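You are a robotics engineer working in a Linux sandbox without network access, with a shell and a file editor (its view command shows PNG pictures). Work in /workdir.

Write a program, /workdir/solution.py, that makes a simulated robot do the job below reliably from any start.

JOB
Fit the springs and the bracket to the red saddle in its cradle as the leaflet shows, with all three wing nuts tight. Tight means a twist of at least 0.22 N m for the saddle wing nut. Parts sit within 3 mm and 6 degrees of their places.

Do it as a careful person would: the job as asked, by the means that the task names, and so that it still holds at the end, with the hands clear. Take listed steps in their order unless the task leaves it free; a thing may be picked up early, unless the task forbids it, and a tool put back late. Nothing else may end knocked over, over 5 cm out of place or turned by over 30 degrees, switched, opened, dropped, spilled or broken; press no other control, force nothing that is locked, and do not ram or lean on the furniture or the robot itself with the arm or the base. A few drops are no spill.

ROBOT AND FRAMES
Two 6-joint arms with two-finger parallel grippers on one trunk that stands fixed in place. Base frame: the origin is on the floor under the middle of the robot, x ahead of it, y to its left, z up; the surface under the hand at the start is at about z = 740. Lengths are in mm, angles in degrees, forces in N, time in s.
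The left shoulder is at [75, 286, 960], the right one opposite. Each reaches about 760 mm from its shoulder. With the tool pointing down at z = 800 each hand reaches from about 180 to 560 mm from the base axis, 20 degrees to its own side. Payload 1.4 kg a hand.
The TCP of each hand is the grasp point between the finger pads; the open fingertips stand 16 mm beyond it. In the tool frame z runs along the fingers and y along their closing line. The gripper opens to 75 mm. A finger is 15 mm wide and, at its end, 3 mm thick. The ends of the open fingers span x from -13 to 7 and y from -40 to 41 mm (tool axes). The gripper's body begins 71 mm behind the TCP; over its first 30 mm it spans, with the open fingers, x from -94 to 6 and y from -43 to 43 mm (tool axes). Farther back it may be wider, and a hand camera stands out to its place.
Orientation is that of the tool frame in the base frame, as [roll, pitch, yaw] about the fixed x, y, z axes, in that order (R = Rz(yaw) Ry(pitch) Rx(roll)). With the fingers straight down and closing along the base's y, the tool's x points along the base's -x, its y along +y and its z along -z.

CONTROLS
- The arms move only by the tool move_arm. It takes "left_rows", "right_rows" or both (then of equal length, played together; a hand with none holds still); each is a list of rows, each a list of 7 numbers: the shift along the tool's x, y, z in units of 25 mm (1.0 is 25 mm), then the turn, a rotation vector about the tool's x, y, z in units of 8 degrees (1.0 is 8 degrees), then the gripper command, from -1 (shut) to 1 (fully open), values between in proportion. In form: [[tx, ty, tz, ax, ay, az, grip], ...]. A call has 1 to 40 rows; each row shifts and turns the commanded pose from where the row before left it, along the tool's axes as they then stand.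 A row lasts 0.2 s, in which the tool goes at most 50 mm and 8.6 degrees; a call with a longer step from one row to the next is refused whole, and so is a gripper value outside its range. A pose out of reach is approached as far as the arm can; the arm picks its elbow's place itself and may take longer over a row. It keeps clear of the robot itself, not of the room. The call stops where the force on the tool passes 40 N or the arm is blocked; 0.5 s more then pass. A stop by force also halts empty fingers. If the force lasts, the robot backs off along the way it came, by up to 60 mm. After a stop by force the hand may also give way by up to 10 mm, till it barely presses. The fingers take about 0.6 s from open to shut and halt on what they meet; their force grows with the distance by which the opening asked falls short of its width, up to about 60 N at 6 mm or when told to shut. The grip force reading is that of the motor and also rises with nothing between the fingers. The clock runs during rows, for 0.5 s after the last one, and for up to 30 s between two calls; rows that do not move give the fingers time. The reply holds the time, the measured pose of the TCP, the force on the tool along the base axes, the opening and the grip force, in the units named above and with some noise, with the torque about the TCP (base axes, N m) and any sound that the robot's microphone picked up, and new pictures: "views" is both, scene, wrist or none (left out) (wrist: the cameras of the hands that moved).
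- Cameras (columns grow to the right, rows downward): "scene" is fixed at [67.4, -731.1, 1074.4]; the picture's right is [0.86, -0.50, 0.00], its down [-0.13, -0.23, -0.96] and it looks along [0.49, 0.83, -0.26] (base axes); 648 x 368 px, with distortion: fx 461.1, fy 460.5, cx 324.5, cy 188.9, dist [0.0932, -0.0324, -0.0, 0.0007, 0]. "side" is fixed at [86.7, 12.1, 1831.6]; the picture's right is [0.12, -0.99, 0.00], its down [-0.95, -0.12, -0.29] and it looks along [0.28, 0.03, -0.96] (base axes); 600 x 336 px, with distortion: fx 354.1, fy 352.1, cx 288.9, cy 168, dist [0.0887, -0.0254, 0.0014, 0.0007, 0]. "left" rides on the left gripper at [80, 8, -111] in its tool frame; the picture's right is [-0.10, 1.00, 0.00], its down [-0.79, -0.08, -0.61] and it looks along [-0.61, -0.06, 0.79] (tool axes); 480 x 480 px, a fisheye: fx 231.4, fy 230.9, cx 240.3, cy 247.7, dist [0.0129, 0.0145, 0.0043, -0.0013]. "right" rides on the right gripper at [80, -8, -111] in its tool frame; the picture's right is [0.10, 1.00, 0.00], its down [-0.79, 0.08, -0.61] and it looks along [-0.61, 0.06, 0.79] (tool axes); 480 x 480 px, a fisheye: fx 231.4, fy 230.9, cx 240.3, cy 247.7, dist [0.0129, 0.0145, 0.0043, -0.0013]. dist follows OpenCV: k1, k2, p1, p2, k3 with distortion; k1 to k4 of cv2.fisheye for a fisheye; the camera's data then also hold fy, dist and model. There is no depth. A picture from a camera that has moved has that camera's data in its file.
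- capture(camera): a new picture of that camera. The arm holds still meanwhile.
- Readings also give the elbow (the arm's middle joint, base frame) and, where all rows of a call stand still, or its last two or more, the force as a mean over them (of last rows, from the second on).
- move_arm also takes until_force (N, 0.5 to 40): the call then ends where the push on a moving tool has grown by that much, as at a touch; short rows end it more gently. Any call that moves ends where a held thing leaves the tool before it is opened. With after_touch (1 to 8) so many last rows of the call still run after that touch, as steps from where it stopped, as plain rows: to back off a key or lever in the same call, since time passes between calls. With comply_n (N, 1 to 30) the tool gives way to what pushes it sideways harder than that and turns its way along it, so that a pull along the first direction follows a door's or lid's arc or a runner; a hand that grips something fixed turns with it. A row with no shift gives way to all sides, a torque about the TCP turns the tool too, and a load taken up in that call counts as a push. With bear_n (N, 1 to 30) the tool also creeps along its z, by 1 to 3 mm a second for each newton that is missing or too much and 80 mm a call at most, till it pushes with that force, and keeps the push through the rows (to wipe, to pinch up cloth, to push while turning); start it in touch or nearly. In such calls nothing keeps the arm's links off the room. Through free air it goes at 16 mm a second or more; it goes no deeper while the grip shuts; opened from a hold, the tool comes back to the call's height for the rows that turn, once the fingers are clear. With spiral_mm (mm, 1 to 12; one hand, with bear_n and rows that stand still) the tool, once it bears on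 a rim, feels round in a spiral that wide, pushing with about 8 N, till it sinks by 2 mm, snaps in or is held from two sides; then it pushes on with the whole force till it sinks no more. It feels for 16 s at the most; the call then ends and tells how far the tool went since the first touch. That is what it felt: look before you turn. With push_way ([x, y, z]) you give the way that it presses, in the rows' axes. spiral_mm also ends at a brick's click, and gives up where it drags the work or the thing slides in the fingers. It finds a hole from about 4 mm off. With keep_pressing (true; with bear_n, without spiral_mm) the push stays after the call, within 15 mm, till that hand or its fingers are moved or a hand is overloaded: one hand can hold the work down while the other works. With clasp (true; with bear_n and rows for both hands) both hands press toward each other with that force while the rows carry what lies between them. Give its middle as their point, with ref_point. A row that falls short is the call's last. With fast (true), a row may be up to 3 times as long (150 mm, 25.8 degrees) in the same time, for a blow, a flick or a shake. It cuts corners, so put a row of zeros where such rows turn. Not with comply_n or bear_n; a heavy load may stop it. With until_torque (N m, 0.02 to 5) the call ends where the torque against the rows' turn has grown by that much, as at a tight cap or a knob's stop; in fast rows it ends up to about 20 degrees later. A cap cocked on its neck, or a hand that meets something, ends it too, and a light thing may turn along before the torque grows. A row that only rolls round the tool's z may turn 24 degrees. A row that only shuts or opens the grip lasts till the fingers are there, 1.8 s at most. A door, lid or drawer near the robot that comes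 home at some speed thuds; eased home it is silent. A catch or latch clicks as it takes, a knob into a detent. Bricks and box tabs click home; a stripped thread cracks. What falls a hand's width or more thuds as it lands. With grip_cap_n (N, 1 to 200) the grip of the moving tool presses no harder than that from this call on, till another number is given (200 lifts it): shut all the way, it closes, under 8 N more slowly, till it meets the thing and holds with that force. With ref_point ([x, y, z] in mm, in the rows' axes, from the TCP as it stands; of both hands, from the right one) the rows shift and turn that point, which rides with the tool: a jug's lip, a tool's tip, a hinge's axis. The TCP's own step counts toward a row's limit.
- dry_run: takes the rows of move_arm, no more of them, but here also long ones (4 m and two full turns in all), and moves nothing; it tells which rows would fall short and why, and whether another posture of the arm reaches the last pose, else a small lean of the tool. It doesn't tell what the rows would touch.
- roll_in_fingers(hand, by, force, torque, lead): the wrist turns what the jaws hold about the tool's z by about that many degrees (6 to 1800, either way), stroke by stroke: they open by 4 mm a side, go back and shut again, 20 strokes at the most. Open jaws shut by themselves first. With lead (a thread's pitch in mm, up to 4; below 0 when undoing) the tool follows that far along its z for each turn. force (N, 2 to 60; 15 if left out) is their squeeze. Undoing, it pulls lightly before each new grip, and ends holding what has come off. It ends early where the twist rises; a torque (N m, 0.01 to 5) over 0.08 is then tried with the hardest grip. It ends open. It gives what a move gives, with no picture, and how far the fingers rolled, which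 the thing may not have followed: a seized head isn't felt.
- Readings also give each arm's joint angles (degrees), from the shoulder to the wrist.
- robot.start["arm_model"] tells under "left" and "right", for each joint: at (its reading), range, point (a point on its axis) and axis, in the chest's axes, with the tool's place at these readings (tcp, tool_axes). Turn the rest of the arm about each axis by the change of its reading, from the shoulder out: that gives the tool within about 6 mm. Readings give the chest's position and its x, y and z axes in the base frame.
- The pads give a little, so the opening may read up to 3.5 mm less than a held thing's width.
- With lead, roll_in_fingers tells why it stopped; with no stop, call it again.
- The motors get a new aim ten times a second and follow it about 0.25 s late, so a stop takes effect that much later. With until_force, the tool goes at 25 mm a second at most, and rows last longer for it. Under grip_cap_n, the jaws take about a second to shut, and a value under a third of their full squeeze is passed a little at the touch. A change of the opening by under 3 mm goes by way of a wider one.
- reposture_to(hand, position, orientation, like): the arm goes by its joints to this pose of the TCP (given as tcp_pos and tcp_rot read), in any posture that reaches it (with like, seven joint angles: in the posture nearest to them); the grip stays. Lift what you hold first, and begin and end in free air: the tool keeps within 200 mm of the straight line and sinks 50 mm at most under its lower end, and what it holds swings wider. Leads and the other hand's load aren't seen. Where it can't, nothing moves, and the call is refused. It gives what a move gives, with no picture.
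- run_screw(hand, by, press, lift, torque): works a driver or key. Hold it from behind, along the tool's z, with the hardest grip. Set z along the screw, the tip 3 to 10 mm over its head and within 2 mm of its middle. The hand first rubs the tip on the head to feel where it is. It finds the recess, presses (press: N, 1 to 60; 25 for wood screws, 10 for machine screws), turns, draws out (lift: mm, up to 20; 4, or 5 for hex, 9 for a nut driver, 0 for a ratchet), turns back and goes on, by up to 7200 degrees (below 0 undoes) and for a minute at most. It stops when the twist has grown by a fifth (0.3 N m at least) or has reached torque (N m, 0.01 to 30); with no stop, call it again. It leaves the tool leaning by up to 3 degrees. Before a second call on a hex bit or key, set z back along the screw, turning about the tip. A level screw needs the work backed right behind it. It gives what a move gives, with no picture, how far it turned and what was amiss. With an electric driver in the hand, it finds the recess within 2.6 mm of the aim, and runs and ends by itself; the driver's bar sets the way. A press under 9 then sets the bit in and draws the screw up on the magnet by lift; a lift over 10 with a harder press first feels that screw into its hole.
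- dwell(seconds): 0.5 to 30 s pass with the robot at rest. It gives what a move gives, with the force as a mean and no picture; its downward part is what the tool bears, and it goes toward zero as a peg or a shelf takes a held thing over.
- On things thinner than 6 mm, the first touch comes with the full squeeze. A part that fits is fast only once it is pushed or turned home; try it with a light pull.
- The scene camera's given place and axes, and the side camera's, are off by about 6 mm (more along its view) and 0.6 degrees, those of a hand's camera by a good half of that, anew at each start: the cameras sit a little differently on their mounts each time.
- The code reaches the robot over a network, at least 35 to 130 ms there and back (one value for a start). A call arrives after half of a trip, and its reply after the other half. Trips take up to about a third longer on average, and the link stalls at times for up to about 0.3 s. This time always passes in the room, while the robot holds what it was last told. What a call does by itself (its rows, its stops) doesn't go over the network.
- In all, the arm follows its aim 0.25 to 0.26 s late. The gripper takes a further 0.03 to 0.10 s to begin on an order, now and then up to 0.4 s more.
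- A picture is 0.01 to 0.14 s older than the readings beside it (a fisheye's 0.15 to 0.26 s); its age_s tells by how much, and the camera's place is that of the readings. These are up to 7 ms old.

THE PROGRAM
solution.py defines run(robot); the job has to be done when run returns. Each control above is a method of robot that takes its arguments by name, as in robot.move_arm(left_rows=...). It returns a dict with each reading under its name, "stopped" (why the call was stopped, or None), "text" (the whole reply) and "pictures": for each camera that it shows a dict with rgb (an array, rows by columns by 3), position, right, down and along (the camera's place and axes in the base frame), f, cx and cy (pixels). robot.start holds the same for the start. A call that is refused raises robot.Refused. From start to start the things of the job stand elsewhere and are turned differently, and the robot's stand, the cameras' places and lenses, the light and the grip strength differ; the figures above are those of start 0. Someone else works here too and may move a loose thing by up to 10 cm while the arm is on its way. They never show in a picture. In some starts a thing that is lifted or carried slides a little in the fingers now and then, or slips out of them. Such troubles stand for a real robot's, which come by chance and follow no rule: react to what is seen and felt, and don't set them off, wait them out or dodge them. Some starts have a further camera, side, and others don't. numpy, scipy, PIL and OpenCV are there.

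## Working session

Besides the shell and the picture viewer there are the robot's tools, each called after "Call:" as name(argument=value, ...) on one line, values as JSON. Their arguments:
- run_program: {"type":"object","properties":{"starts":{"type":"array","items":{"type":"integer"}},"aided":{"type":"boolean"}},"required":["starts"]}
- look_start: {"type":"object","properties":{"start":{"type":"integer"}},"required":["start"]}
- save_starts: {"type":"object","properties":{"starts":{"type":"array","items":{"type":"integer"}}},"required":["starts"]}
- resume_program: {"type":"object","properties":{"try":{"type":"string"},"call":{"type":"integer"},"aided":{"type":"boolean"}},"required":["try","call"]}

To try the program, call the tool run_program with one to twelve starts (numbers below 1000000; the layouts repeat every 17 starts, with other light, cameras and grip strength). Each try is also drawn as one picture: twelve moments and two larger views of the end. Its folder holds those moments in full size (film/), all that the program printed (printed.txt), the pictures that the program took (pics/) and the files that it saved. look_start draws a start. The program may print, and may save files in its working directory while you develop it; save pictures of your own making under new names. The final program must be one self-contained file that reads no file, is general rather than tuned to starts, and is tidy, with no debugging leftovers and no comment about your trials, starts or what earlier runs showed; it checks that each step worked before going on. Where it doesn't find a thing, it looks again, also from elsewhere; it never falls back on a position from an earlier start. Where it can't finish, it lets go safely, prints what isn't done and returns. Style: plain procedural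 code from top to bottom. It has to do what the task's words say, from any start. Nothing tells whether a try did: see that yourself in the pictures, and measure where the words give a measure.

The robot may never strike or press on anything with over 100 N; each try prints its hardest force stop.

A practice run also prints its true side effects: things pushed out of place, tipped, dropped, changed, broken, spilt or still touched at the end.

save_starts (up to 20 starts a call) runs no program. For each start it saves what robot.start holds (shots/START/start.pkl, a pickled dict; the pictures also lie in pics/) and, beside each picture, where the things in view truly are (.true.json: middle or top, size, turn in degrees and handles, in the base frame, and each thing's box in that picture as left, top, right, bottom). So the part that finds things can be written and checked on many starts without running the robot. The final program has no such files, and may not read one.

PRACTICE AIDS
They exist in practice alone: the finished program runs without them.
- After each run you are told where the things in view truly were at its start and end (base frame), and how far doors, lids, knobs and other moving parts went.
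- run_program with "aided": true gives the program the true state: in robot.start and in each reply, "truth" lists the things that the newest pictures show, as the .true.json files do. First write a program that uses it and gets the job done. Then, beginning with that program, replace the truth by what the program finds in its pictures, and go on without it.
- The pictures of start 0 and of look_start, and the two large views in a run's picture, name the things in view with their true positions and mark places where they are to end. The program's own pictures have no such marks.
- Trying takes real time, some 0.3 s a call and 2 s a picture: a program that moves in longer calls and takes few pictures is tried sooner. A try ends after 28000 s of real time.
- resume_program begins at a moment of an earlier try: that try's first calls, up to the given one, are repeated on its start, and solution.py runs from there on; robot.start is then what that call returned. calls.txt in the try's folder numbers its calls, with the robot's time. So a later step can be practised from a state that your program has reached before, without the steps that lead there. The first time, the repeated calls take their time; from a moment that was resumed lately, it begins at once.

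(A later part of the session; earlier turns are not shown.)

```bash
cd /workdir; cat src/85_fit.py src/90_job.py
```

```text
# ---------------------------------------------------------------- fitting a part to the saddle
# How far the aim is moved from one attempt to the next: toward the tipped part's low side, and across.
ASIDES = np.array([(0, 0), (0, 0), (1, 2.5), (1, -2.5), (3, 0), (-2.5, 0)])


def hidden_by(picture, part):
    """The picture without what this part covers."""
    return dict(picture, open=picture["open"] & ~cv2.dilate(silhouette(picture, part), np.ones((3, 3))))


def see_saddle(pictures, known, spread=(0.8, 0.8, 0.5, 1e-3, 1e-3, 0.25)):
    """The saddle's pose near the known one, from its rim and the studs' ends; it can shift a little in its cradle."""
    pose, support = fit_pose(lambda eye: saddle_outline(eye) + studs_outline(eye), known, pictures, spread, [12, 9, 6, 4, 2, 1.5])
    log('  saddle', pose[0] - known[0], rotvec(pose[1])[2], 'sup', support)
    return pose if support > 0.2 else known


def see_stud(hand, picture):
    """Find the studs anew, as this hand sees them from here past the part that it holds."""
    held = arms[hand]["held"]
    part = {"kind": held["kind"], "pose": compose(picture["tool"], held["hold"])}
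    bench["saddle"] = see_saddle([hidden_by(picture, part)], bench["rest"])


def on_stud(hand, stud, axes, rise, slide=0.0, tip=0.0):
    """The tool's pose with the held part's hole so high over the stud's top, slid toward its low
    side, and tipped by this share of its angle."""
    held = arms[hand]["held"]
    hole, low, by = held["threading"]
    level = stud_top(stud) + axes @ (slide * low - hole) + rise * UP, axes
    return holding(hand, tipped(level, hole, low, tip * by))


def hole_offset(hand, stud):
    return apply(tool_pose(hand), working_point(hand)) - stud_top(stud)


def over_stud(hand, stud, depth, aside=7.5):
    """Whether the held part's hole is more than so deep under the stud's top, and less than so far beside it."""
    offset = hole_offset(hand, stud)
    return offset[2] < -depth and np.linalg.norm(offset[:2]) < aside


def catch_stud(robot, hand, stud, at, depth, tip=0.0):
    """Land the tipped part on the stud and wiggle it along till the stud meets the low side of its
    hole; then level it and let it sink. Returns whether it went down over the stud."""
    kind = arms[hand]["held"]["kind"]
    for beside in (LANDING[kind], LANDING[kind] + 3):
        settle(robot, hand, at(11, beside, 1), 3)
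        settle(robot, hand, at(6, beside, 1), 1.2)
        glide(robot, hand, at(-6, beside, 1), 15)
        if hole_offset(hand, stud)[2] < 0.9:
            break
        log('  high', hole_offset(hand, stud))
    landed, back = max(hole_offset(hand, stud)[2], -5), at(0)[0] - at(0, 1)[0]
    log('  landed', hole_offset(hand, stud) @ np.c_[-back, np.cross(back, UP), UP], arms[hand]['force'], 'trim', arms[hand]['trim'])
    rows = np.arange(37)
    sink, slide, tips, pull, wiggle, press = (np.interp(rows, [0, 27, 35, 36], stages) for stages in (
        [2, 2, 6.5, 6.5], [beside, 0, 0, 0], [1, 1, tip, tip], [0.5, 3.8, 2.7, 1.1], [1.9, 1.9, 0.8, 0], [1.1, 1.1, 1.8, 1.8]))
    pushes = np.c_[pull, wiggle * np.sin(1.3 * rows), press] @ [back, np.cross(UP, back), -UP]
    follow(robot, hand, list(map(at, landed - sink, slide, tips)), pushes)
    log('  level', hole_offset(hand, stud) @ np.c_[-back, np.cross(back, UP), UP], arms[hand]['force'])
    if not over_stud(hand, stud, -5, 10):
        return False
    glide(robot, hand, shifted(at(-depth, 0, tip), hole_offset(hand, stud) * [0.5, 0.5, 0]), 15, push=-UP)
    log('  sunk', hole_offset(hand, stud), arms[hand]['force'])
    return over_stud(hand, stud, min(3.5 + height_of(kind), 9))


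def rub(robot, hand, home, force):
    """Rub the held part to and fro under a light press, so that it works its way down to its seat."""
    pose = np.r_[home[0][:2], tool_pose(hand)[0][2] - 1], home[1]
    sweeps = np.vstack([np.outer(np.sin(np.linspace(0, 2 * np.pi, 11)[1:]), way) for way in np.eye(3)[:2]])
    follow(robot, hand, [pose] * len(sweeps), force * sweeps - 1.8 * UP)
    log('  rubbed', tool_pose(hand)[0] - home[0], arms[hand]['force'], arms[hand]['width'])


def fit_tube(robot, hand, stud, at):
    """Lower the spring or the spacer round the stud, and rub it onto the pad's boss."""
    seat = SEATS["spring"] - STUD_TOP
    settle(robot, hand, at(5), 2)
    settle(robot, hand, at(seat + 20), 3)
    if not over_stud(hand, stud, 15, 10):
        return False
    settle(robot, hand, at(seat + 12), 1.2)
    glide(robot, hand, at(seat - 1), 25)
    log('  lowered', hole_offset(hand, stud) - seat * UP, arms[hand]['force'], arms[hand]['width'])
    for _ in range(3):
        rub(robot, hand, at(seat), 3.5)
        if hole_offset(hand, stud)[2] < seat + 0.5:
            break
    return True


def fit_ring(robot, hand, stud, at):
    if not catch_stud(robot, hand, stud, at, 13):
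        return False
    kind = arms[hand]["held"]["kind"]
    seat = SEATS[kind] - STUD_TOP
    home = shifted(at(seat - 1), hole_offset(hand, stud) * [0.5, 0.5, 0])
    for force in (1.5, 2.5, 3.5):
        glide(robot, hand, home, 35)
        log('  lowered', hole_offset(hand, stud) - seat * UP, arms[hand]['force'], arms[hand]['width'])
        if hole_offset(hand, stud)[2] < seat + 2:
            break
        rub(robot, hand, home, force)
    return over_stud(hand, stud, 3.5 + height_of(kind))


def fit_bracket(robot, hand, stud, at):
    """Catch the nose stud, then swing the bracket about it till the rear holes drop over theirs."""
    seat = SEATS["bracket"] - STUD_TOP
    if not catch_stud(robot, hand, stud, at, -seat, 0.42):
        return False
    offset, back = hole_offset(hand, stud) * [0.5, 0.5, 0], at(0)[0] - at(0, 1)[0]

    def swung(tip, by):
        return turned(shifted(at(seat, 0, tip), offset), by * UP, stud_top(stud))

    for pull, tip in ((1.5, 0.23), (0, 0.17)):
        swings = [swung(tip, 4 * min(1, 0.4 + t / 2) * np.sin(2 * np.pi * t)) for t in np.linspace(0, 2, 33)]
        follow(robot, hand, [swung(0.32, 0)] + swings, pull * back - UP)
        glide(robot, hand, swung(-0.05, 0), 15, push=-UP)
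        holes = apply(held_pose(hand), np.c_[STUDS - POST, np.zeros(3)])
        log('  rear', (holes - [stud_top(i) for i in range(3)]).ravel(), arms[hand]['force'], arms[hand]['torque'])
        if holes[:, 2].max() < stud_top(stud)[2] - 7.5:
            return True
    return False


def fit_nut(robot, hand, stud, at):
    """Press the nut on the stud and give it a part of a turn. It has taken if it holds against a light pull."""
    settle(robot, hand, at(10), 3)
    settle(robot, hand, at(5), 0.8)
    glide(robot, hand, at(-6), 15)
    landed, axis = shifted(tool_pose(hand), -UP), held_pose(hand)[0]
    log('  landed', hole_offset(hand, stud), arms[hand]['force'])
    turn = [turned(landed, -by * UP, axis) for by in np.linspace(0, NUT_START, 12)]
    follow(robot, hand, turn, -2.5 * UP)
    pressed = tool_pose(hand)
    log('  turned', hole_offset(hand, stud), arms[hand]['force'], arms[hand]['torque'])
    glide(robot, hand, shifted(pressed, 11 * UP), 15)
    taken = arms[hand]["force"][2] < -3
    log('  pulled', tool_pose(hand)[0][2] - pressed[0][2], arms[hand]['force'])
    glide(robot, hand, pressed, 15)
    if not taken:
        follow(robot, hand, turn[::-1])
    return taken


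def in_seat(kind, stud, yaw):
    """A part as it sits when it has been put on the stud."""
    place = np.r_[POST if kind == "bracket" else STUDS[stud], STUD_TOP if kind == "nut" else SEATS[kind]]
    axes = bench["rest"][1] if kind == "bracket" else rot(yaw * UP)
    return {"kind": kind, "pose": (apply(bench["rest"], place), axes), "stud": stud}


def seated(part, pictures):
    """How clearly the pictures show the part in its seat, and not riding beside and above it; 1 is clear enough."""
    kind, seat = part["kind"], part["pose"]
    outline = partial(part_outline, kind)
    if kind in ("spring", "spacer"):
        shifts = np.array([by * (way + UP) for by in (0, 1, 3.5, 5, 6.5) for way in circle(1 + int(6 * by))])
        match, near = edge_match(outline, seat, pictures, shifts), shifts[:, 2] < 2
        log('  seat', kind, 'match', match[near].max(), match[~near].max(), true_miss(kind, seat))
        return min(match[near].max() / 0.33, 1.16 + 4 * (match[near].max() - match[~near].max()))
    spin, tilt_allowed = (5, 2) if kind == "bracket" else (1e-3, 6)
    support_needed = 0.28 if kind in ("pad", "bracket") else 0.42
    pose, support = fit_pose(outline, seat, pictures, [2, 2, 2, 3, 3, spin], [4, 3, 2, 1.5])
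    off, tilt = pose[0] - seat[0], angle(pose[1][:, 2], UP)
    log('  seat', kind, off, 'tilt', tilt, 'sup', support, true_miss(kind, seat))
    return min(support / support_needed, 2 - max(np.linalg.norm(off[:2]) / 3, off[2] / 3, tilt / tilt_allowed))


def see_fitted(robot, hand, part):
    """Look at a fitted part and the saddle from two sides. Returns how clearly the part is seated."""
    map_obstacles(wary=True)
    pictures = look_round(robot, hand, np.maximum(middle(part), [-np.inf, -np.inf, 790]), 2)
    position, axes = see_saddle(pictures, bench["home"], [2, 2, 1, 1e-3, 1e-3, 0.7])
    rest = bench["saddle"] = bench["rest"] = position * [1, 1, 0], axes
    for picture in pictures:
        picture["camera"] = compose(compose(rest, invert(see_saddle([picture], rest))), picture["camera"])
    part.update(in_seat(part["kind"], part["stud"], yaw_of(part["pose"])))
    return seated(part, pictures)


def take_back(robot, hand, held, tool, rise):
    """Grip a part again where the fingers let it go. Returns whether it was there."""
    if travel(robot, hand, posture(hand, shifted(tool, rise * UP)), held["opening"]):
        reach_down(robot, hand, tool, 0)
        arms[hand]["held"] = held
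        if still_held(hand):
            return True
        let_go(robot, hand, held["opening"], rise)
    return False


def put_on(robot, hand, stud):
    """Fit the held part on its stud. If that fails, the part ends on the bench and the hand empty."""
    held, clarity_needed = arms[hand]["held"], 1.0
    kind = held["kind"]
    fit = {"spring": fit_tube, "spacer": fit_tube, "bracket": fit_bracket, "nut": fit_nut}.get(kind, fit_ring)
    map_obstacles(stud_top(stud))
    score, (_, axes) = fitting(hand, kind, held["hold"], held["opening"], stud)
    map_obstacles()
    held["threading"] = threading(kind, held["hold"])
    log('PUT ON', kind, stud, score, posture(hand, on_stud(hand, stud, axes, 0)))
    ready = np.isfinite(score) and carry(robot, hand, on_stud(hand, stud, axes, 28))
    low = axes @ held["threading"][1]
    for aside in ASIDES @ [low, np.cross(UP, low)] if ready else ():
        glide(robot, hand, on_stud(hand, stud, axes, 17, 0, 1), 60)
        picture = take_picture(robot, hand)
        if not see_held(hand, picture):
            break
        see_stud(hand, picture)
        axes = bench["saddle"][1] if kind == "bracket" else axes
        if fit(robot, hand, stud, lambda *place: shifted(on_stud(hand, stud, axes, *place), aside)) or not still_held(hand):
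            tool, pose = tool_pose(hand), held_pose(hand)
            rise = max(headroom(kind, pose, tool), STUD_TOP + 18 - apply(tool, TIP * UP)[2])
            let_go(robot, hand, held["opening"], rise)
            part = in_seat(kind, stud, yaw_of(pose))
            parts.append(part)
            clarity = float(tighten(robot, part)) if kind == "nut" else see_fitted(robot, hand, part)
            log('FITTED' if clarity >= clarity_needed else 'NOT FITTED', kind, stud, clarity, true_miss(kind, part['pose']))
            again = kind != "nut" and clarity < clarity_needed and take_back(robot, hand, held, tool, rise)
            clarity_needed *= 0.72
            if not again and clarity > clarity_needed:
                return True
            forget(part)
            if not again:
                look_closely(robot, stud_top(stud))
                return False
        log('  RETRY')
        relax(robot, hand)
        glide(robot, hand, shifted(tool_pose(hand), (18 - hole_offset(hand, stud)[2]) * UP), 30)
    bench["saddle"] = bench["rest"]
    held["level"] = False
    map_obstacles()
    set_down(robot, hand, stud)
    return False


# ---------------------------------------------------------------- tightening a wing nut
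# Twists (N m) at the wrist: the most that a free nut needs, the one that ends a stroke, and the one
# that a tight nut has to bear.
FREE, SNUG, TIGHT = 0.13, 0.2, 0.45


def pull_tight(robot, hand, axis, most):
    """Twist the gripped nut on in small steps, till it is tight or runs free. Returns the last twist."""
    start = tool_pose(hand)
    for by in np.arange(1.2, max(most, 5), 1.2):
        follow(robot, hand, [turned(start, -by * UP, axis)] * 2)
        twist = arms[hand]["torque"][2]
        log('    twist', by, rotvec(tool_pose(hand)[1] @ start[1].T)[2], arms[hand]['torque'], arms[hand]['width'])
        if twist > TIGHT or (by > 3 and twist < FREE):
            break
    relax(robot, hand)
    return twist


def tighten(robot, nut):
    """Run the nut down stroke by stroke and pull it tight. Returns whether it is down and took the twist."""
    stud, plan = nut["stud"], wrenching(nut["stud"])
    log('TIGHTEN', stud, plan)
    if plan is None:
        return False
    hand, tilt, least, greatest = plan
    wings, run_down, setbacks = yaw_of(nut["pose"]), nut.get("run_down", NUT_START), 0
    twist = SNUG if "run_down" in nut else 0.0

    def place():
        return stud_top(stud) - min(run_down * PITCH / 360, STUD_TOP - SEATS["nut"]) * UP

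    def hand_yaw():
        return least + (yaw_of((None, tool_pose(hand)[1] @ pointing(least, tilt).T)) + 90) % 360 - 90

    def sweep(end, step):
        return [over_nut(place(), yaw, tilt) for yaw in np.linspace(hand_yaw(), end, int(abs(end - hand_yaw()) / step) + 2)[1:]]

    def square_to_wings():
        return min(greatest + 25 - (greatest + 25 - wings) % 90, greatest + 4)

    first = over_nut(place(), square_to_wings(), tilt)
    if not any(travel(robot, hand, posture(hand, shifted(first, (HOVER + 5) * UP)), NUT_OPENING) for _ in range(2)):
        return False
    glide(robot, hand, first)
    for stroke in range(50):
        width = set_fingers(robot, hand, 0)
        start = hand_yaw()
        off = tool_pose(hand)[0] - over_nut(place(), start, tilt)[0]#DEV
        askew = (wings - start - 90 * (width > 28) + 90) % 180 - 90
        if twist < SNUG:
            step = 3 if run_down + start - least > 4.9 * 360 else 8.2
            stopped = not follow(robot, hand, sweep(least, step), -0.5 * UP, until_torque=SNUG)
            twist = SNUG if stopped else arms[hand]["torque"][2]
            log('  stroke', stroke, 'w', width, arms[hand]['width'], 'askew', askew, 'by', start - hand_yaw(), 'short', hand_yaw() - least, 'turns', (run_down + start - hand_yaw()) / 360, off, arms[hand]['force'], arms[hand]['torque'][2])
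        if twist >= SNUG:
            twist = pull_tight(robot, hand, place(), min(hand_yaw() - least, 40))
        run_down += start - hand_yaw()
        wings = hand_yaw() + 90 * (width > 28) + askew * (abs(askew) < 25)
        tight = twist > TIGHT and arms[hand]["width"] > 12 and run_down > 4 * 360
        setbacks += width < 12 or twist > TIGHT
        set_fingers(robot, hand, NUT_OPENING)
        if tight or setbacks > 2 or run_down > 10 * 360:
            break
        follow(robot, hand, sweep(square_to_wings(), 8.2))
    glide(robot, hand, shifted(tool_pose(hand), (HOVER + 5) * UP))
    nut.update(pose=(place(), rot(wings * UP)), run_down=run_down)
    bench["saddle"] = bench["rest"]
    take_picture(robot, hand); log('TIGHT' if tight else 'NOT TIGHT', true_miss('nut', nut['pose']))#DEV
    return tight


# ---------------------------------------------------------------- the job
# The leaflet's steps, as (part, stud).
STEPS = ([("pad", stud) for stud in range(3)] + [("spring", 0), ("spring", 1), ("spacer", NOSE)]
         + [("cup", 0), ("cup", 1), ("bracket", NOSE)] + list(product(("washer", "nut"), range(3))))


def make_room(robot, part, stud):
    """Bring a part that the fingers can't take nearer, or else clear away what stands round it."""
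    plan = part["kind"] != "bracket" and raking(part)
    if plan:
        return rake(robot, part, *plan)
    others = [other for other in parts if other is not part and "stud" not in other]
    for other in sorted(others, key=lambda other: np.linalg.norm(middle(other) - middle(part)) - 4 * middle(other)[2])[:3]:
        grip = plan_for(other, stud, -50)[1]
        if grip:
            log('CLEAR', other['kind'], middle(other))
            return take(robot, other, grip) and set_down(robot, grip["hand"], stud)
    return look_again(robot, part)


def fit_part(robot, kind, stud):
    """Get a part of this kind onto the stud. Returns whether it is there."""
    detour, offsets = 8.5, [0, 40, -40]
    for part in parts:
        part["checked"] = False
    for attempt in range(1, 24):
        if not loose_parts(kind) or attempt % 10 == 0:
            if not offsets:
                break
            search(robot, kind, offsets.pop(0))
            continue
        plans = [(*plan_for(part, stud, detour), part) for part in loose_parts(kind)[:still_needed(kind)]]
        score, grip, direct, part = max(plans, key=lambda plan: plan[0])
        log('PLAN', kind, stud, middle(part), 'tilt', tilt_of(part), *([grip['hand'], 'grip', grip['score'], 'lean', np.degrees(np.arcsin(-grip['tool'][1][2, 0])), 'w', grip['width'], direct, score] if grip else []))
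        if not part["checked"] and not (part["support"] > CLEARLY_SEEN and stands_level(part)):
            look_again(robot, part)
        elif grip is None:
            make_room(robot, part, stud)
        elif take(robot, part, grip):
            if direct and put_on(robot, grip["hand"], stud):
                return True
            if not direct:
                set_down(robot, grip["hand"], stud)
                detour += 6
    return False


def prepare(robot):
    take_readings(robot.start)
    for hand in HANDS:
        set_aim(robot, hand, arms[hand]["q"])
    pictures = survey(robot)
    if pictures:
        dump(kind='cal', error={h: arms[h]['error'] for h in HANDS}, frame=bench['frame'], saddle=bench['saddle'])
        note_parts(pictures)
    return bool(pictures)


def stand_clear(robot):
    """Put down whatever is still held, and take both open hands away from the work."""
    for hand in sorted(HANDS, key=lambda hand: tool_pose(hand)[0][2]):
        with suppress(robot.Refused):
            if arms[hand]["held"]:
                glide(robot, hand, shifted(tool_pose(hand), 70 * UP))
                set_down(robot, hand, NOSE)
            travel(robot, hand, PARKED[hand], FULL_OPENING)


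def main(robot):
    todo = list(STEPS)
    if not prepare(robot):
        print("Not done: the red saddle was not found.")
        return
    checkpoint(todo)
    try:
        while todo and fit_part(robot, *todo[0]):
            todo.pop(0)
            checkpoint(todo)
        if not todo:
            log('RECHECK')
            nuts = [part for part in parts if "run_down" in part]
            todo = [("nut", nut["stud"]) for nut in nuts[:-1] if not tighten(robot, nut)]
    except robot.Refused as refusal:
        print("Refused:", refusal)
    stand_clear(robot)
    if todo:
        print("Not done:", ", ".join(f"{kind} on stud {stud + 1}" for kind, stud in todo))
    log('LEFT', len(todo))
```

```bash
cd /workdir; cat src/70_survey.py src/80_handle.py
```

```text
# ---------------------------------------------------------------- looking round
# Postures of the left arm that look down from high up; the right arm mirrors them.
HIGH_VIEWS = np.array([[-50.0, 20, 85, 60, 0, 0], [-55, 27, 80, 62, -20, 60], [-15, 25, 78, 55, 20, -60],
                       [-10, 10, 95, 60, 0, 0]])
# Closer views, as (x and y in the saddle's frame, distance, tilt, lean to the side, roll).
CLOSE_VIEWS = {"right": [(-90, -450, 190, 0, 0, 0), (40, -470, 200, 10, 15, -50), (200, -400, 190, 20, 0, 0),
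                         (220, -290, 190, 20, -10, 35), (60, -300, 170, 10, 0, 0), (0, -330, 190, 0, 20, 70),
                         (-110, -300, 170, 0, -15, -60), (-120, -160, 180, 10, 0, 0), (30, -190, 190, 20, -10, -30),
                         (0, -60, 220, 25, 10, 30)],
               "left": [(0, 330, 230, 0, 0, 0), (20, 300, 230, 15, -15, -60), (0, 80, 200, 0, 15, 60),
                        (40, 60, 190, 20, 0, 0), (-120, 40, 190, 0, -10, -40), (0, -60, 200, 5, -20, -60),
                        (-120, -130, 180, 0, 0, 0), (10, -150, 190, 20, 10, 40), (-70, -280, 190, 15, 0, 0),
                        (50, -280, 200, 25, -10, -25)]}
# The share of a part's outline that has to show for it to count as clearly seen.
CLEARLY_SEEN = 0.38


def view_posture(hand, target, distance, tilt, side=0, roll=0):
    """The posture nearest to the wished view of the target, or None."""
    heading = heading_to(hand, target)
    sight = rot([0, -15, 0]) @ UP
    costs, poses = [], []
    for more in range(-10, 51, 5):
        for share in (1, 0.5, 0):
            axes = rot(heading * UP) @ rot([side * share, 0, 0]) @ pointing(0, tilt + more, roll * share)
            for farther in range(0, 200, 15):
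                costs.append(abs(more) / 10 + farther / 30 + 3 * (1 - share))
                poses.append((target - axes @ (MOUNT[hand][0] + sight * (distance + farther)), axes))
    poses = stack(poses)
    free = (joint_room(hand, poses) > 5) & (np.minimum(*clearance(poses, FULL_OPENING)) > 22)
    free &= rigid_postures(hand, poses)[:, 2] > STRETCHED_ELBOW - 5
    best = np.where(free, costs, np.inf).argmin()
    return posture(hand, (poses[0][best], poses[1][best])) if free.any() else None


def look_at(robot, hand, target, *view):
    """A list with the picture of the target from this view, empty if the arm can't take it."""
    goal = view_posture(hand, target, *view)
    if goal is None or not travel(robot, hand, goal, FULL_OPENING):
        return []
    return [take_picture(robot, hand)]


def stack_top(stud):
    """The height up to which the fitted parts cover the stud."""
    return max([PAN_TOP] + [SEATS["washer"] if part["kind"] == "bracket" else SEATS[part["kind"]] + height_of(part["kind"])
                            for part in parts if "stud" in part and (part["stud"] == stud or part["kind"] == "bracket")])


def studs_outline(eye):
    """The edges of the studs' ends, as far as no part hides them."""
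    outline = []
    for stud in range(3):
        top = np.r_[STUDS[stud], STUD_TOP]
        points, tangents, outward, channel = part_outline("stud", eye - top)[0]
        bare = points[:, 2] > max(stack_top(stud) - STUD_TOP, -25)
        outline.append((points[bare] + top, tangents[bare], outward[bare], channel))
    return outline


def place_bench(pictures):
    rough = find_saddle(pictures)
    if rough:
        pose, _ = fit_pose(saddle_outline, rough, pictures, [20, 20, 5, 1e-3, 1e-3, 5], [8, 4, 2, 1.5])
        bench["saddle"] = pose[0] * [1, 1, 0], pose[1]
        bench["frame"] = pose[0] * [1, 1, 0], np.eye(3)
        map_bench()
    return rough


def close_views(robot, offset=0):
    map_obstacles(wary=True)
    return [picture for hand, views in CLOSE_VIEWS.items() for x, y, *view in views
            for picture in look_at(robot, hand, apply(bench["frame"], [x + offset, y + offset, TABLE_TOP]), *view)]


def survey(robot):
    """Look at the bench from many sides, calibrate the arms and find the saddle. Returns the pictures."""
    pictures = []
    for hand, other, mirror in (("left", "right", 1), ("right", "left", [-1, 1, 1, 1, -1, -1])):
        play(robot, other, paced(other, [arms[other]["aim"], PARKED[other]]))
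        for goal in HIGH_VIEWS * mirror:
            play(robot, hand, paced(hand, [arms[hand]["aim"], goal]))
            pictures.append(take_picture(robot, hand))
    if not place_bench(calibrate(pictures, match_features(pictures), (10, 5, 2, 1))):
        return None
    pictures += close_views(robot)
    matches = match_features(pictures)
    place_bench(calibrate(pictures, matches, (10, 5, 2, 1)))
    pictures = calibrate(pictures, matches, (3, 1.5, 0.7, 0.4, 0.4), height_at)
    if not place_bench(pictures):
        return None
    near = [p for p in pictures if np.linalg.norm(p["camera"][0] - bench["frame"][0] - STUD_TOP * UP) < 330]
    bench["saddle"], _ = fit_pose(studs_outline, bench["saddle"], near, [3, 3, 1e-3, 1e-3, 1e-3, 1], [4, 3, 2, 1.5])
    bench["home"] = bench["rest"] = bench["saddle"]
    return pictures


def forget(*gone):
    parts[:] = [part for part in parts if all(part is not other for other in gone)]


def note_parts(pictures, place=None):
    """Add the parts that the pictures show, round the place or anywhere, to those that are known."""
    found = [] if any(part["kind"] == "bracket" for part in parts) else find_bracket(pictures)
    for part in parts + found:
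        if part["kind"] == "bracket" or "stud" in part:
            explain(pictures, part)
    found += find_parts(pictures, [kind for kind in COUNTS if kind != "bracket" and still_needed(kind)], place)
    for part in found:
        part["checked"] = place is not None and np.linalg.norm((middle(part) - place)[:2]) < 40
        near = 16 if part["checked"] or part["support"] > CLEARLY_SEEN else 30
        same = [other for other in parts if "stud" not in other and np.linalg.norm(middle(other) - middle(part)) < near]
        if part["checked"] or all(part["support"] > other["support"] for other in same):
            forget(*same)
            parts.append(part)
            log('  found', part['kind'], middle(part), 'tilt', tilt_of(part), 'sup', part['support'], 'area', part.get('area'))
    for kind in COUNTS:
        forget(*(part for part in loose_parts(kind)[still_needed(kind):] if part["support"] < CLEARLY_SEEN))
    map_obstacles()


@cache
def viewpoints(hand):
    """Tool poses all round the origin, from which the hand's camera sees it, and the camera's places."""
    sights = [rot([aside, up, 0]) @ UP for aside, up in ((0, -15), (0, 5), (-30, -14), (30, -14))]
    poses, eyes = [], []
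    for heading, tilt, spin, sight in product(range(0, 360, 20), (20, 35, 50, 63), range(-120, 121, 30), sights):
        axes = pointing(heading, tilt, spin) @ swing(sight, UP)
        for distance in (125, 150, 180, 220, 270, 330):
            eyes.append(-distance * axes @ sight)
            poses.append((eyes[-1] - axes @ MOUNT[hand][0], axes))
    return stack(poses), np.array(eyes)


def look_round(robot, hand, place, count):
    """Pictures of a place from near by, and from as many sides as can be."""
    poses, eyes = viewpoints(hand)
    poses = shifted(poses, place)
    q = rigid_postures(hand, poses)
    choices = np.flatnonzero((joint_room(hand, poses) > 6) & (q[:, 2] > STRETCHED_ELBOW))
    choices = choices[np.minimum(*clearance((poses[0][choices], poses[1][choices]), FULL_OPENING)) > 18]
    lines = place + eyes[choices, None] * np.linspace(0.2, 1, 30)[:, None]
    hidden = (height_at(lines, bench["blocks"]) > lines[..., 2] - 8).any(1)
    q, eyes = q[choices], eyes[choices]
    cost = np.linalg.norm(eyes, axis=1) + 150 * hidden + np.abs(q[:, 4:]) @ [0.4, 0.15]
    pictures = []
    for _ in range(min(count, len(choices))):
        best = (cost + 0.4 * np.abs(q - arms[hand]["q"]).max(1)).argmin()
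        cost += 2.2 * np.maximum(70 - angle(eyes, eyes[best]), 0)
        if travel(robot, hand, posture(hand, (poses[0][choices[best]], poses[1][choices[best]])), FULL_OPENING):
            pictures.append(take_picture(robot, hand))
    return pictures


def look_closely(robot, place):
    """Look at a place from several sides and note the parts round it."""
    log('LOOK', place)
    map_obstacles(wary=True)
    place = np.r_[place[:2], BOARD_TOP + 8]
    note_parts(look_round(robot, nearest_hand(place), place, 4), place)


def look_again(robot, part):
    forget(part)
    look_closely(robot, middle(part))


def still_needed(kind):
    return COUNTS[kind] - sum(part["kind"] == kind and "stud" in part for part in parts)


def search(robot, kind, offset):
    """Look over the whole bench anew for parts of this kind."""
    log('SEARCH', kind)
    forget(*(part for other in COUNTS if other == kind or not still_needed(other) for part in loose_parts(other)))
    note_parts(close_views(robot, offset))


def loose_parts(kind):
    """The loose parts of this kind, the most clearly seen first."""
    return sorted((part for part in parts if part["kind"] == kind and "stud" not in part), key=lambda part: -part["support"])


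# ---------------------------------------------------------------- taking a part and setting it down

def spot_part(kind, pose, picture, tilting, held=False):
    """The pose of a part that the picture shows near this one, or None. A nut may have turned, and
    a spring's outline is too blurred to tell small shifts."""
    give, fits = [tilting, tilting, {"nut": 6, "bracket": 3}.get(kind, 1e-3)], []
    for spin in range(-30, 31, 15) if kind == "nut" else [0]:
        found, support = spot(partial(part_outline, kind), (pose[0], pose[1] @ rot(spin * UP)),
                              np.mean(BANDS[kind][1:]) * UP, picture, 8, give, held)
        shift = np.linalg.norm(found[0] - pose[0])
        fits.append((support - 0.002 * abs(spin) - 0.03 * max(shift - 4, 0), shift, found))
    support, shift, found = max(fits, key=lambda fit: fit[0])
    log('  spot', kind, found[0] - pose[0], rotvec(found[1] @ pose[1].T), 'sup', support, true_miss(kind, found))
    if kind == "spring" and shift < 4:
        return pose if support > 0.18 else None
    return found if support > 0.3 else None


def see_loose(part, picture):
    """Touch up a loose part's place. Returns whether the picture shows it there, or a close look just has."""
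    found = spot_part(part["kind"], part["pose"], picture, 1e-3)
    part["pose"] = found or part["pose"]
    return found is not None or part["checked"]


def held_pose(hand):
    return compose(tool_pose(hand), arms[hand]["held"]["hold"])


def holding(hand, pose):
    """The tool's pose when the held part is at this one."""
    return compose(pose, invert(arms[hand]["held"]["hold"]))


def still_held(hand):
    return arms[hand]["width"] > 1 and abs(arms[hand]["width"] + 1 - arms[hand]["held"]["width"]) < 5.5


def see_held(hand, picture):
    """Measure how the part sits in the fingers, where it may have slid. Returns whether it shows there."""
    held = arms[hand]["held"]
    tilting = 1.5 if held["kind"] == "bracket" else 1e-3 if held["level"] else 3
    found = spot_part(held["kind"], compose(picture["tool"], held["hold"]), picture, tilting, True)
    if found:
        held["hold"] = compose(invert(picture["tool"]), found)
    return found is not None and still_held(hand)


def headroom(kind, pose, tool):
    """How far the tool has to rise for the fingers to be well clear of a part."""
    return max(apply(pose, skin(kind, 5))[:, 2].max() - apply(tool, TIP * UP)[2] + 18, HOVER + 5)


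def let_go(robot, hand, opening, rise):
    """Open the fingers where they stand and lift them off."""
    relax(robot, hand)
    arms[hand]["held"] = None
    relax(robot, hand, opening=opening)
    glide(robot, hand, shifted(tool_pose(hand), rise * UP))


def reach_down(robot, hand, tool, press):
    """Lower the open fingers to this pose, if need be till they press on the bench, and shut them."""
    settle(robot, hand, shifted(tool, 15 * UP), 3)
    settle(robot, hand, shifted(tool, 8 * UP), 1.5)
    glide(robot, hand, shifted(tool, -3 * bool(press) * UP), 20)
    if press:
        follow(robot, hand, [shifted(tool, -3 * UP)], -2 * UP)
    log('  down', tool_pose(hand)[0] - tool[0], arms[hand]['force'], 'trim', arms[hand]['trim'])
    relax(robot, hand, -press * UP)
    set_fingers(robot, hand, 0)


def take(robot, part, grip):
    """Pick a part up. If that fails, the hand ends empty and the part is looked for again."""
    hand, from_part = grip["hand"], compose(invert(part["pose"]), grip["tool"])
    rise = headroom(part["kind"], part["pose"], grip["tool"])
    if not travel(robot, hand, posture(hand, shifted(grip["tool"], rise * UP)), grip["opening"]):
        failed_grips.append(grip["tool"])
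    elif see_loose(part, take_picture(robot, hand)):
        tool = compose(part["pose"], from_part)
        tool = tool if joint_room(hand, stack([tool]))[0] > 0 else grip["tool"]
        reach_down(robot, hand, tool, grip["press"])
        log('  shut', arms[hand]['width'], grip['width'], tool_pose(hand)[0] - tool[0], arms[hand]['force'])
        position, axes = compose(invert(tool_pose(hand)), compose(tool, grip["hold"]))
        hold = np.array([position[0], grip["hold"][0][1], position[2]]), axes
        arms[hand]["held"] = dict(grip, kind=part["kind"], hold=hold, tool=tool, level=stands_level(part))
        if still_held(hand):
            glide(robot, hand, shifted(tool, HOVER * UP))
            log('  lifted', tool_pose(hand)[0] - tool[0], arms[hand]['force'], arms[hand]['width'])
            arms[hand]["held"]["level"] &= see_held(hand, take_picture(robot, hand))
            if still_held(hand) and tool_pose(hand)[0][2] > tool[0][2] + HOVER / 3:
                forget(part)
                map_obstacles()
                return True
            if arms[hand]["width"] > 1:
                glide(robot, hand, tool, 20)
        failed_grips.append(tool)
        let_go(robot, hand, max(grip["opening"], arms[hand]["width"] + 6), rise)
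    look_again(robot, part)
    return False


def lose(robot, hand):
    """The part has left the fingers: look for it under the hand."""
    log('LOST')
    place = held_pose(hand)[0]
    let_go(robot, hand, arms[hand]["held"]["opening"], max(STUD_TOP + 15 - place[2], 5))
    look_closely(robot, place)


def carry(robot, hand, tool):
    """Take the held part through free air. Returns whether it is still in the fingers."""
    for _ in range(2):
        if travel(robot, hand, posture(hand, tool)) or not still_held(hand):
            break
    return still_held(hand)


def set_down(robot, hand, stud):
    """Stand the held part on the bench within easy reach, or else put it back where it was."""
    held = arms[hand]["held"]
    kind = held["kind"]
    if not still_held(hand):
        return lose(robot, hand)
    tool = staging(kind, [held], stud)[2] or held["tool"]
    log('SET DOWN', kind, tool[0], posture(hand, tool))
    if not carry(robot, hand, shifted(tool, HOVER * UP)):
        return lose(robot, hand)
    glide(robot, hand, shifted(tool, 7 * UP))
    glide(robot, hand, shifted(tool, -3 * UP), 20)
    part = {"kind": kind, "pose": held_pose(hand), "support": 1.0, "checked": False}
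    log('  set', part['pose'][0], tilt_of(part), arms[hand]['force'])
    let_go(robot, hand, held["opening"], headroom(kind, part["pose"], tool))
    if angle(part["pose"][1][:, 2], UP) < 8 and held["level"]:
        parts.append(dict(part, pose=toppled(kind, part["pose"], height_at(part["pose"][0]))))
        return map_obstacles()
    return look_closely(robot, middle(part))


def rake(robot, part, hand, tool, way):
    """Drag a part toward the arm with the shut fingertips."""
    log('RAKE', part['kind'], middle(part), posture(hand, tool), apply(tool, TIP * UP) - middle(part), 'tilt', angle(tool[1][:, 2], -UP))
    failed_grips.append(tool)
    if travel(robot, hand, posture(hand, shifted(tool, (HOVER + 3) * UP))):
        set_fingers(robot, hand, 0)
        settle(robot, hand, shifted(tool, 15 * UP), 2)
        glide(robot, hand, tool, 15)
        log('  landed', tool_pose(hand)[0] - tool[0], arms[hand]['force'])
        take_picture(robot, hand)#DEV
        follow(robot, hand, straight(tool, shifted(tool, RAKE * way), 20), -3 * UP)
        log('  raked', tool_pose(hand)[0] - tool[0], arms[hand]['force'])
        take_picture(robot, hand)#DEV
        let_go(robot, hand, 0, HOVER + 10)
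    forget(part)
    look_closely(robot, middle(part) + 0.6 * RAKE * way)
```

```bash
cd /workdir; cat src/45_finding.py; cat dev/t_wings.py
```

```text
# ---------------------------------------------------------------- finding parts in pictures

# Each kind's map of evidence, and how much a wood-like look counts against it: steel mirrors the wood.
LOOKS = {"pad": (0, 0.4), "cup": (1, 0.3), "spring": (3, 0.8), "spacer": (2, 0.15), "washer": (2, 1.0),
         "nut": (2, 0.12), "bracket": (3, 1.0), "any": (3, 1.0)}
LEAST_AREA = {"pad": 150, "cup": 50, "spring": 250, "spacer": 200, "washer": 50, "nut": 40}
PATCH_STEP = 1.5


def evidence(picture):
    """Maps that are positive where the picture shows something black, brass, steel or any of these,
    negative where it shows the wood or the saddle, and zero where the background is unknown."""
    if "evidence" not in picture:
        size = picture["open"].shape
        pixels = np.stack(np.meshgrid(np.arange(1.5, size[1], 4), np.arange(1.5, size[0], 4)), axis=-1)
        ground = height_at(on_level(picture, pixels, TABLE_TOP + 5))
        tall = cv2.dilate(bench["heights"], np.ones((19, 19)))
        for z in np.arange(TABLE_TOP, picture["camera"][0][2], 25):
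            ground[height_at(on_level(picture, pixels, z), tall) > max(z, RIM_TOP + 2)] = 0
        ground = cv2.resize(ground, size[::-1], interpolation=cv2.INTER_NEAREST)
        pan = cv2.resize(np.float32(height_at(on_level(picture, pixels, RIM_TOP)) == PAN_TOP), size[::-1]) > 0.9
        known = cv2.erode(picture["open"] * (ground > 0), np.ones((5, 5))) > 0
        light = cv2.dilate(ground, np.ones((15, 15))) > TABLE_TOP
        shades = np.log(picture["smooth"] / np.float32(255 * 128) + 0.04)
        warmth, green = shades @ np.float32([1, 0, -1]), shades @ np.float32([-0.7, 1, -0.3])
        maps = np.zeros((*size, 4), np.float32)
        for region in (known & light, known & ~light):
            wood = region & (ground < PAN_TOP) & (green > -0.15)
            if wood.sum() > 500:
                greener = green[region] - np.median(green[wood])
                odd = np.maximum(1 - warmth[region] / np.median(warmth[wood]), 0) / 0.25 + greener / 0.04 - 1.3
                odd = np.where(pan[region], np.maximum(odd, green[region] / 0.1 + 2.7), odd)
                black = (np.median(shades[wood, 1]) - shades[region, 1] - 0.45) / 0.15
                brass = (greener - 0.075) / 0.025
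                looks = np.c_[np.maximum(black, -0.3), brass, np.minimum(-brass, np.maximum(-black, 0.4)), odd]
                maps[region] = np.minimum(looks, odd[:, None])
        picture["evidence"] = np.int16(100 * np.clip(maps, -1, 1))
        for stud in range(3):
            explain([picture], {"kind": "stud", "pose": (stud_top(stud), np.eye(3))})
    return picture["evidence"]


def likeness(picture, kind, points):
    value = sample(evidence(picture), project(picture, points))[..., LOOKS[kind][0]] / np.float32(100)
    return np.maximum(value, LOOKS[kind][1] * value)


def silhouette(picture, part):
    mask = np.zeros_like(picture["open"])
    pixels = np.int32(np.clip(project(picture, apply(part["pose"], skin(part["kind"], 0.8))) + 0.5, 0, len(mask) - 1))
    mask[pixels[:, 1], pixels[:, 0]] = 1
    return cv2.morphologyEx(mask, cv2.MORPH_CLOSE, np.ones((3, 3)))


def explain(pictures, part):
    """Take a known part out of the pictures' evidence."""
    for picture in pictures:
        maps, covered = evidence(picture), cv2.dilate(silhouette(picture, part), np.ones((5, 5))) > 0
        maps[covered & (maps[..., 3] > 0)] = 0


def best_views(pictures, place, count=6):
    """The nearest pictures that show the place, from as many sides as can be."""
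    ring = place + 20 * circle(12)
    sights = np.array([place - picture["camera"][0] for picture in pictures])
    shown = np.array([(likeness(picture, "any", ring) != 0).mean() for picture in pictures])
    merit, chosen = (shown > 0.3) * shown / np.linalg.norm(sights, axis=1), []
    while len(chosen) < count and merit.max() > 0:
        chosen.append(merit.argmax())
        merit *= np.minimum(1, 0.6 + angle(sights, sights[chosen[-1]]) / 50)
        merit[chosen[-1]] = 0
    return [pictures[i] for i in chosen]


@cache
def attitudes(kind):
    """The orientations in which a loose part may lie, the upright ones first."""
    found = []
    for tilt in np.arange(0, 91 if kind in TWO_WAY else 181, 22.5):
        for heading in np.linspace(0, 360, int(15.5 * np.sin(np.radians(tilt))) + 1, endpoint=False):
            found += [rot(heading * UP) @ rot([0, tilt, 0]) @ rot(spin * UP)
                      for spin in range(0, 180, 180 if kind != "nut" else 30 if tilt else 15)]
    return np.array(found)


@cache
def filling(kind):
    """Points all through a part, a little short of its surface."""
    points = np.moveaxis(np.mgrid[-21:21.1:1.2, -21:21.1:1.2, 1:height_of(kind):1.3], 0, 3).reshape(-1, 3)
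    return points[solid(kind, points[:, None] + 0.35 * np.vstack([np.eye(3), -np.eye(3)])).all(1)]


def resting_heights(bodies, spots):
    """How high the middle of each body lies when it is lowered onto the bench at each spot."""
    ground = height_at(spots.mean(0) + level_grid([-64, -64], [65, 65], 0), bench["ground"])
    if np.ptp(ground) == 0:
        return np.tile(ground.max() - bodies[..., 2].min(1), (len(spots), 1))
    cells = np.int32(np.round(bodies[..., :2])) @ [129, 1]
    return np.array([(ground.ravel()[cells + start] - bodies[..., 2]).max(1)
                     for start in np.int32(np.round(spots - spots.mean(0))[:, :2] + 64) @ [129, 1]])


def match_shape(kind, place, views, turns, reach):
    """For each spot within reach of the place and each orientation: where the part's middle would
    rest, and the area of its silhouette that looks like it."""
    centre = UP * height_of(kind) / 2
    flat = level_grid(place[:2] - reach, place[:2] + reach + 1, 0, 2.0).reshape(-1, 3)
    heights = resting_heights((skin(kind, 5) - centre) @ np.swapaxes(turns, 1, 2), flat)
    spots = np.float32(flat[:, None] + (heights[..., None] if reach else place[2]) * UP)
    bodies = np.float32(filling(kind) - centre) @ np.float32(np.swapaxes(turns, 1, 2))
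    half, origin = int(np.linalg.norm(bodies[0], axis=1).max() * 1.15 / PATCH_STEP) + 1, spots.mean((0, 1), float)
    gain = 0.0
    for view in views:
        sight = origin - view["camera"][0]
        axes = swing(UP, sight)

        def cells(offsets, limit):
            u, v, depth = np.moveaxis(offsets @ np.float32(axes / [PATCH_STEP, PATCH_STEP, np.linalg.norm(sight)]), 2, 0)
            row, column = (np.int32(np.clip(w / (1 + depth), -limit, limit) + (limit + 0.5)) for w in (u, v))
            return row * (2 * limit + 1) + column

        side = PATCH_STEP * (half + reach)
        patch = likeness(view, kind, origin + level_grid([-side] * 2, [side + 1] * 2, 0, PATCH_STEP) @ axes.T)
        shapes = np.zeros((len(turns), (2 * half + 1) ** 2), np.float32)
        np.put_along_axis(shapes, cells(bodies, half), 1, axis=1)
        windows = np.lib.stride_tricks.sliding_window_view(patch, (2 * half + 1,) * 2).reshape(-1, shapes.shape[1])
        gain = gain + np.take_along_axis(windows @ shapes.T, cells(spots - np.float32(origin), reach), axis=0)
    return spots, gain * PATCH_STEP ** 2 / len(views)


def tilt_of(part):
    tilt = angle(part["pose"][1][:, 2], UP)
    return min(tilt, 180 - tilt) if part["kind"] in TWO_WAY else tilt


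def toppled(kind, pose, floor):
    """The pose in which the part comes to rest on a level floor."""
    if angle(pose[1][:, 2], UP) < 30:
        return np.r_[pose[0][:2], floor], swing(pose[1][:, 2], UP) @ pose[1]
    centre, turn = UP * height_of(kind) / 2, pose[1]
    body = skin(kind, 3) - centre
    for step in np.repeat([4, 2, 1], [12, 3, 3]):
        turn = max([turn] + [rot(step * way) @ turn for way in circle(12)], key=lambda t: (body @ t[2]).min())
    return np.r_[apply(pose, centre)[:2], floor - (body @ turn[2]).min()] - turn @ centre, turn


def refine(kind, pose, views, floor=None):
    """The part fitted to the edges in the pictures: at rest on a level floor, or else leaning on a step."""
    spread = [3, 3, 1.5, 10, 10, 10]
    if floor:
        pose, spread = toppled(kind, pose, floor), [3, 3, 1e-3, 1e-3, 1e-3, 10]
    pose, support = fit_pose(partial(part_outline, kind), pose, views, spread, [5, 4, 3, 2, 1.5])
    if kind in TWO_WAY and pose[1][2, 2] < 0:
        pose = compose(pose, (height_of(kind) * UP, rot([180, 0, 0])))
    return {"kind": kind, "pose": pose, "support": support, "floor": floor}


def likely_area(part, views):
    return match_shape(part["kind"], middle(part), views, part["pose"][1][None], 0)[1].item()


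def prior(part):
    """How likely a part is to lie like this: it has to rest on the bench, and most stand upright."""
    body = apply(part["pose"], skin(part["kind"], 3))
    gaps = body[:, 2] - height_at(body)
    feet = np.float32(body[gaps < 2.5, :2])
    if len(feet) < 3 or cv2.pointPolygonTest(cv2.convexHull(feet), middle(part)[:2], True) < -2:
        return 0.7
    return np.interp(tilt_of(part), [0.1, 1, 125, 150], [1.2, 1, 1, 0.8])


def coiled(tube, views):
    """Whether the brightness swings along the side of a tube: a spring's coils show, the spacer is smooth."""
    swings = []
    for view in views:
        facing = circle(48)[np.argsort(circle(48) @ local(tube["pose"], view["camera"][0]))[-14:]]
        lines = apply(tube["pose"], 11 * facing[:, None] + np.arange(3, 37)[:, None] * UP)
        shades = np.log(colours(view, project(view, lines))[..., 2] + 0.1).mean(0)
        swings.append(np.median(np.abs(shades[6:] - 2 * shades[3:-3] + shades[:-6])))
    return np.percentile(swings, 70) > 0.033


def identify(place, kinds, pictures):
    """The part, of one of these kinds, that the pictures show near the place, or None."""
    views, guesses, found = best_views(pictures, place), [], []
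    for kind in kinds if len(views) > 1 else ():
        turns = attitudes(kind)
        spots, gain = match_shape(kind, place, views, turns, 14)
        stances = np.digitize(angle(turns[:, :, 2], UP), [1, 60, 120, 179])
        for stance in set(stances):
            spot, turn = np.unravel_index((gain * (stances == stance)).argmax(), gain.shape)
            pose = spots[spot, turn] - turns[turn][:, 2] * height_of(kind) / 2, turns[turn]
            guesses.append((gain[spot, turn] * (1 + 0.2 * (stance == 0)), kind, pose))
    guesses.sort(key=lambda guess: -guess[0])
    for gain, kind, pose in guesses[:7]:
        if gain > max(50, 0.7 * guesses[0][0]):
            body = apply(pose, skin(kind, 3))
            ground = height_at(body, bench["ground"])
            gaps = body[:, 2] - ground
            floors = [ground[gaps.argmin()]]
            if np.ptp(height_at(body[gaps < gaps.min() + 12, None] + 2 * circle(4))) > 1:
                floors.append(None)
            found += [refine(kind, pose, views, floor) for floor in floors]
    for part in found:
        if part["kind"] in ("spring", "spacer"):
            kind = "spring" if coiled(part, views) else "spacer"
            part.update(refine(kind, part["pose"], views, part["floor"]))
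        part["area"] = likely_area(part, views)
        part["merit"] = part["area"] * (0.3 + part["support"]) * prior(part)
    best = max(found, key=lambda part: part["merit"], default=None)
    return best if best and best["support"] > 0.17 and best["area"] > LEAST_AREA[best["kind"]] else None


def find_bracket(pictures):
    """A list with the bracket, empty if the pictures don't show it."""
    grid = level_grid(bench["frame"][0][:2] - 280, bench["frame"][0][:2] + [300, 600], TABLE_TOP + PLATE_THICKNESS, 4.0)
    votes, seen = np.zeros(grid.shape[:2]), 0.05
    for picture in pictures:
        odd = likeness(picture, "bracket", grid)
        weight = (200 / np.linalg.norm(grid - picture["camera"][0], axis=2)) ** 4
        votes, seen = votes + weight * odd, seen + weight * (odd != 0)
    pose = place_shape(PLATE, votes / seen, grid, 0.55)
    if pose is None:
        return []
    part = refine("bracket", pose, best_views(pictures, pose[0] + TABLE_TOP * UP, 3), TABLE_TOP)
    return [dict(part, checked=False)] if part["support"] > 0.25 else []


def find_parts(pictures, kinds, near=None):
    """All the parts of these kinds that the pictures show, anywhere or near a place."""
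    flat = apply(bench["frame"], level_grid([TABLE_FRONT, -620], [TABLE_BACK, 440], 0, 3.0))
    flat[..., 2] = height_at(flat)
    layers = np.array([flat + z * UP for z in (3, 12, 38)])
    untried, found = np.tile((flat[..., 2] > 0) & (flat[..., 2] <= PAN_TOP), (3, 1, 1)), []
    if near is not None:
        untried &= np.linalg.norm((flat - near)[..., :2], axis=2) < 130
    while untried.any():
        places, votes, seen = layers[untried], 0.0, 0.3
        for picture in pictures:
            odd = likeness(picture, "any", places)
            weight = 200 / np.linalg.norm(places - picture["camera"][0], axis=1)
            votes, seen = votes + weight ** 2 * odd, seen + weight ** 2 * (odd != 0)
        filled = np.zeros(untried.shape, np.float32)
        filled[untried] = np.maximum(votes / seen, 0) * (seen > 1)
        untried &= filled > 0
        mass = cv2.GaussianBlur(np.moveaxis(filled, 0, 2), (0, 0), 2.5)
        if mass.max() < 0.12:
            break
        row, column, layer = np.unravel_index(mass.argmax(), mass.shape)
        place = layers[layer, row, column]
        part = identify(place, kinds, pictures)
        untried &= np.linalg.norm(layers - place, axis=3) > 12
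        if part:
            found.append(part)
            explain(pictures, part)
    return found


import sys,re;sys.path.insert(0,'dev')
from lib import *
import lib
lib.true_miss=lambda *a:''
LG=[];lib.log=lambda *a:LG.append(a);ims=[];rng=np.random.default_rng(0);O=[]
for d in sorted(glob.glob('runs/017*')):
    L=run_log(d[5:]);E={e['n']:e for e in L if e['kind']=='pic'};del L
    for l in open(d+'/log.txt'):
        if 'TIGHTEN' in l: stud=int(l.split()[3])
        elif 'TIGHT ' in l:
            p=pics_of([E[int(l[1:].split()[0])]])[0]
            t=min((t for t in p['truth'] if 'wing nut' in t['name']),key=lambda t:np.linalg.norm(t['centre']-stud_top(stud)))
            pose=np.r_[stud_top(stud)[:2],t['foot_top_z'][0]],rot((t['yaw']+rng.uniform(-30,30))*UP)
            shifts=level_grid([-5,-5],[5.1,5.1],0).reshape(-1,3);Y=np.arange(0,180,4)
            m=np.array([edge_match(partial(part_outline,'nut'),(pose[0],rot(y*UP)),[p],shifts).max() for y in Y]);e=(Y[m.argmax()]-t['yaw']+90)%180-90
            O.append((e,m.max(),m[np.abs((Y-t['yaw']+90)%180-90)>15].max()))
            if len(O)%5==0: ims.append(zoomed(p,pose[0]+10*UP,70,250,[(partial(part_outline,'nut'),(pose[0],rot(Y[m.argmax()]*UP)))]))
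print(np.array(O).T)
cv2.imwrite('tmp/a.png',grid_img(ims,5))
```

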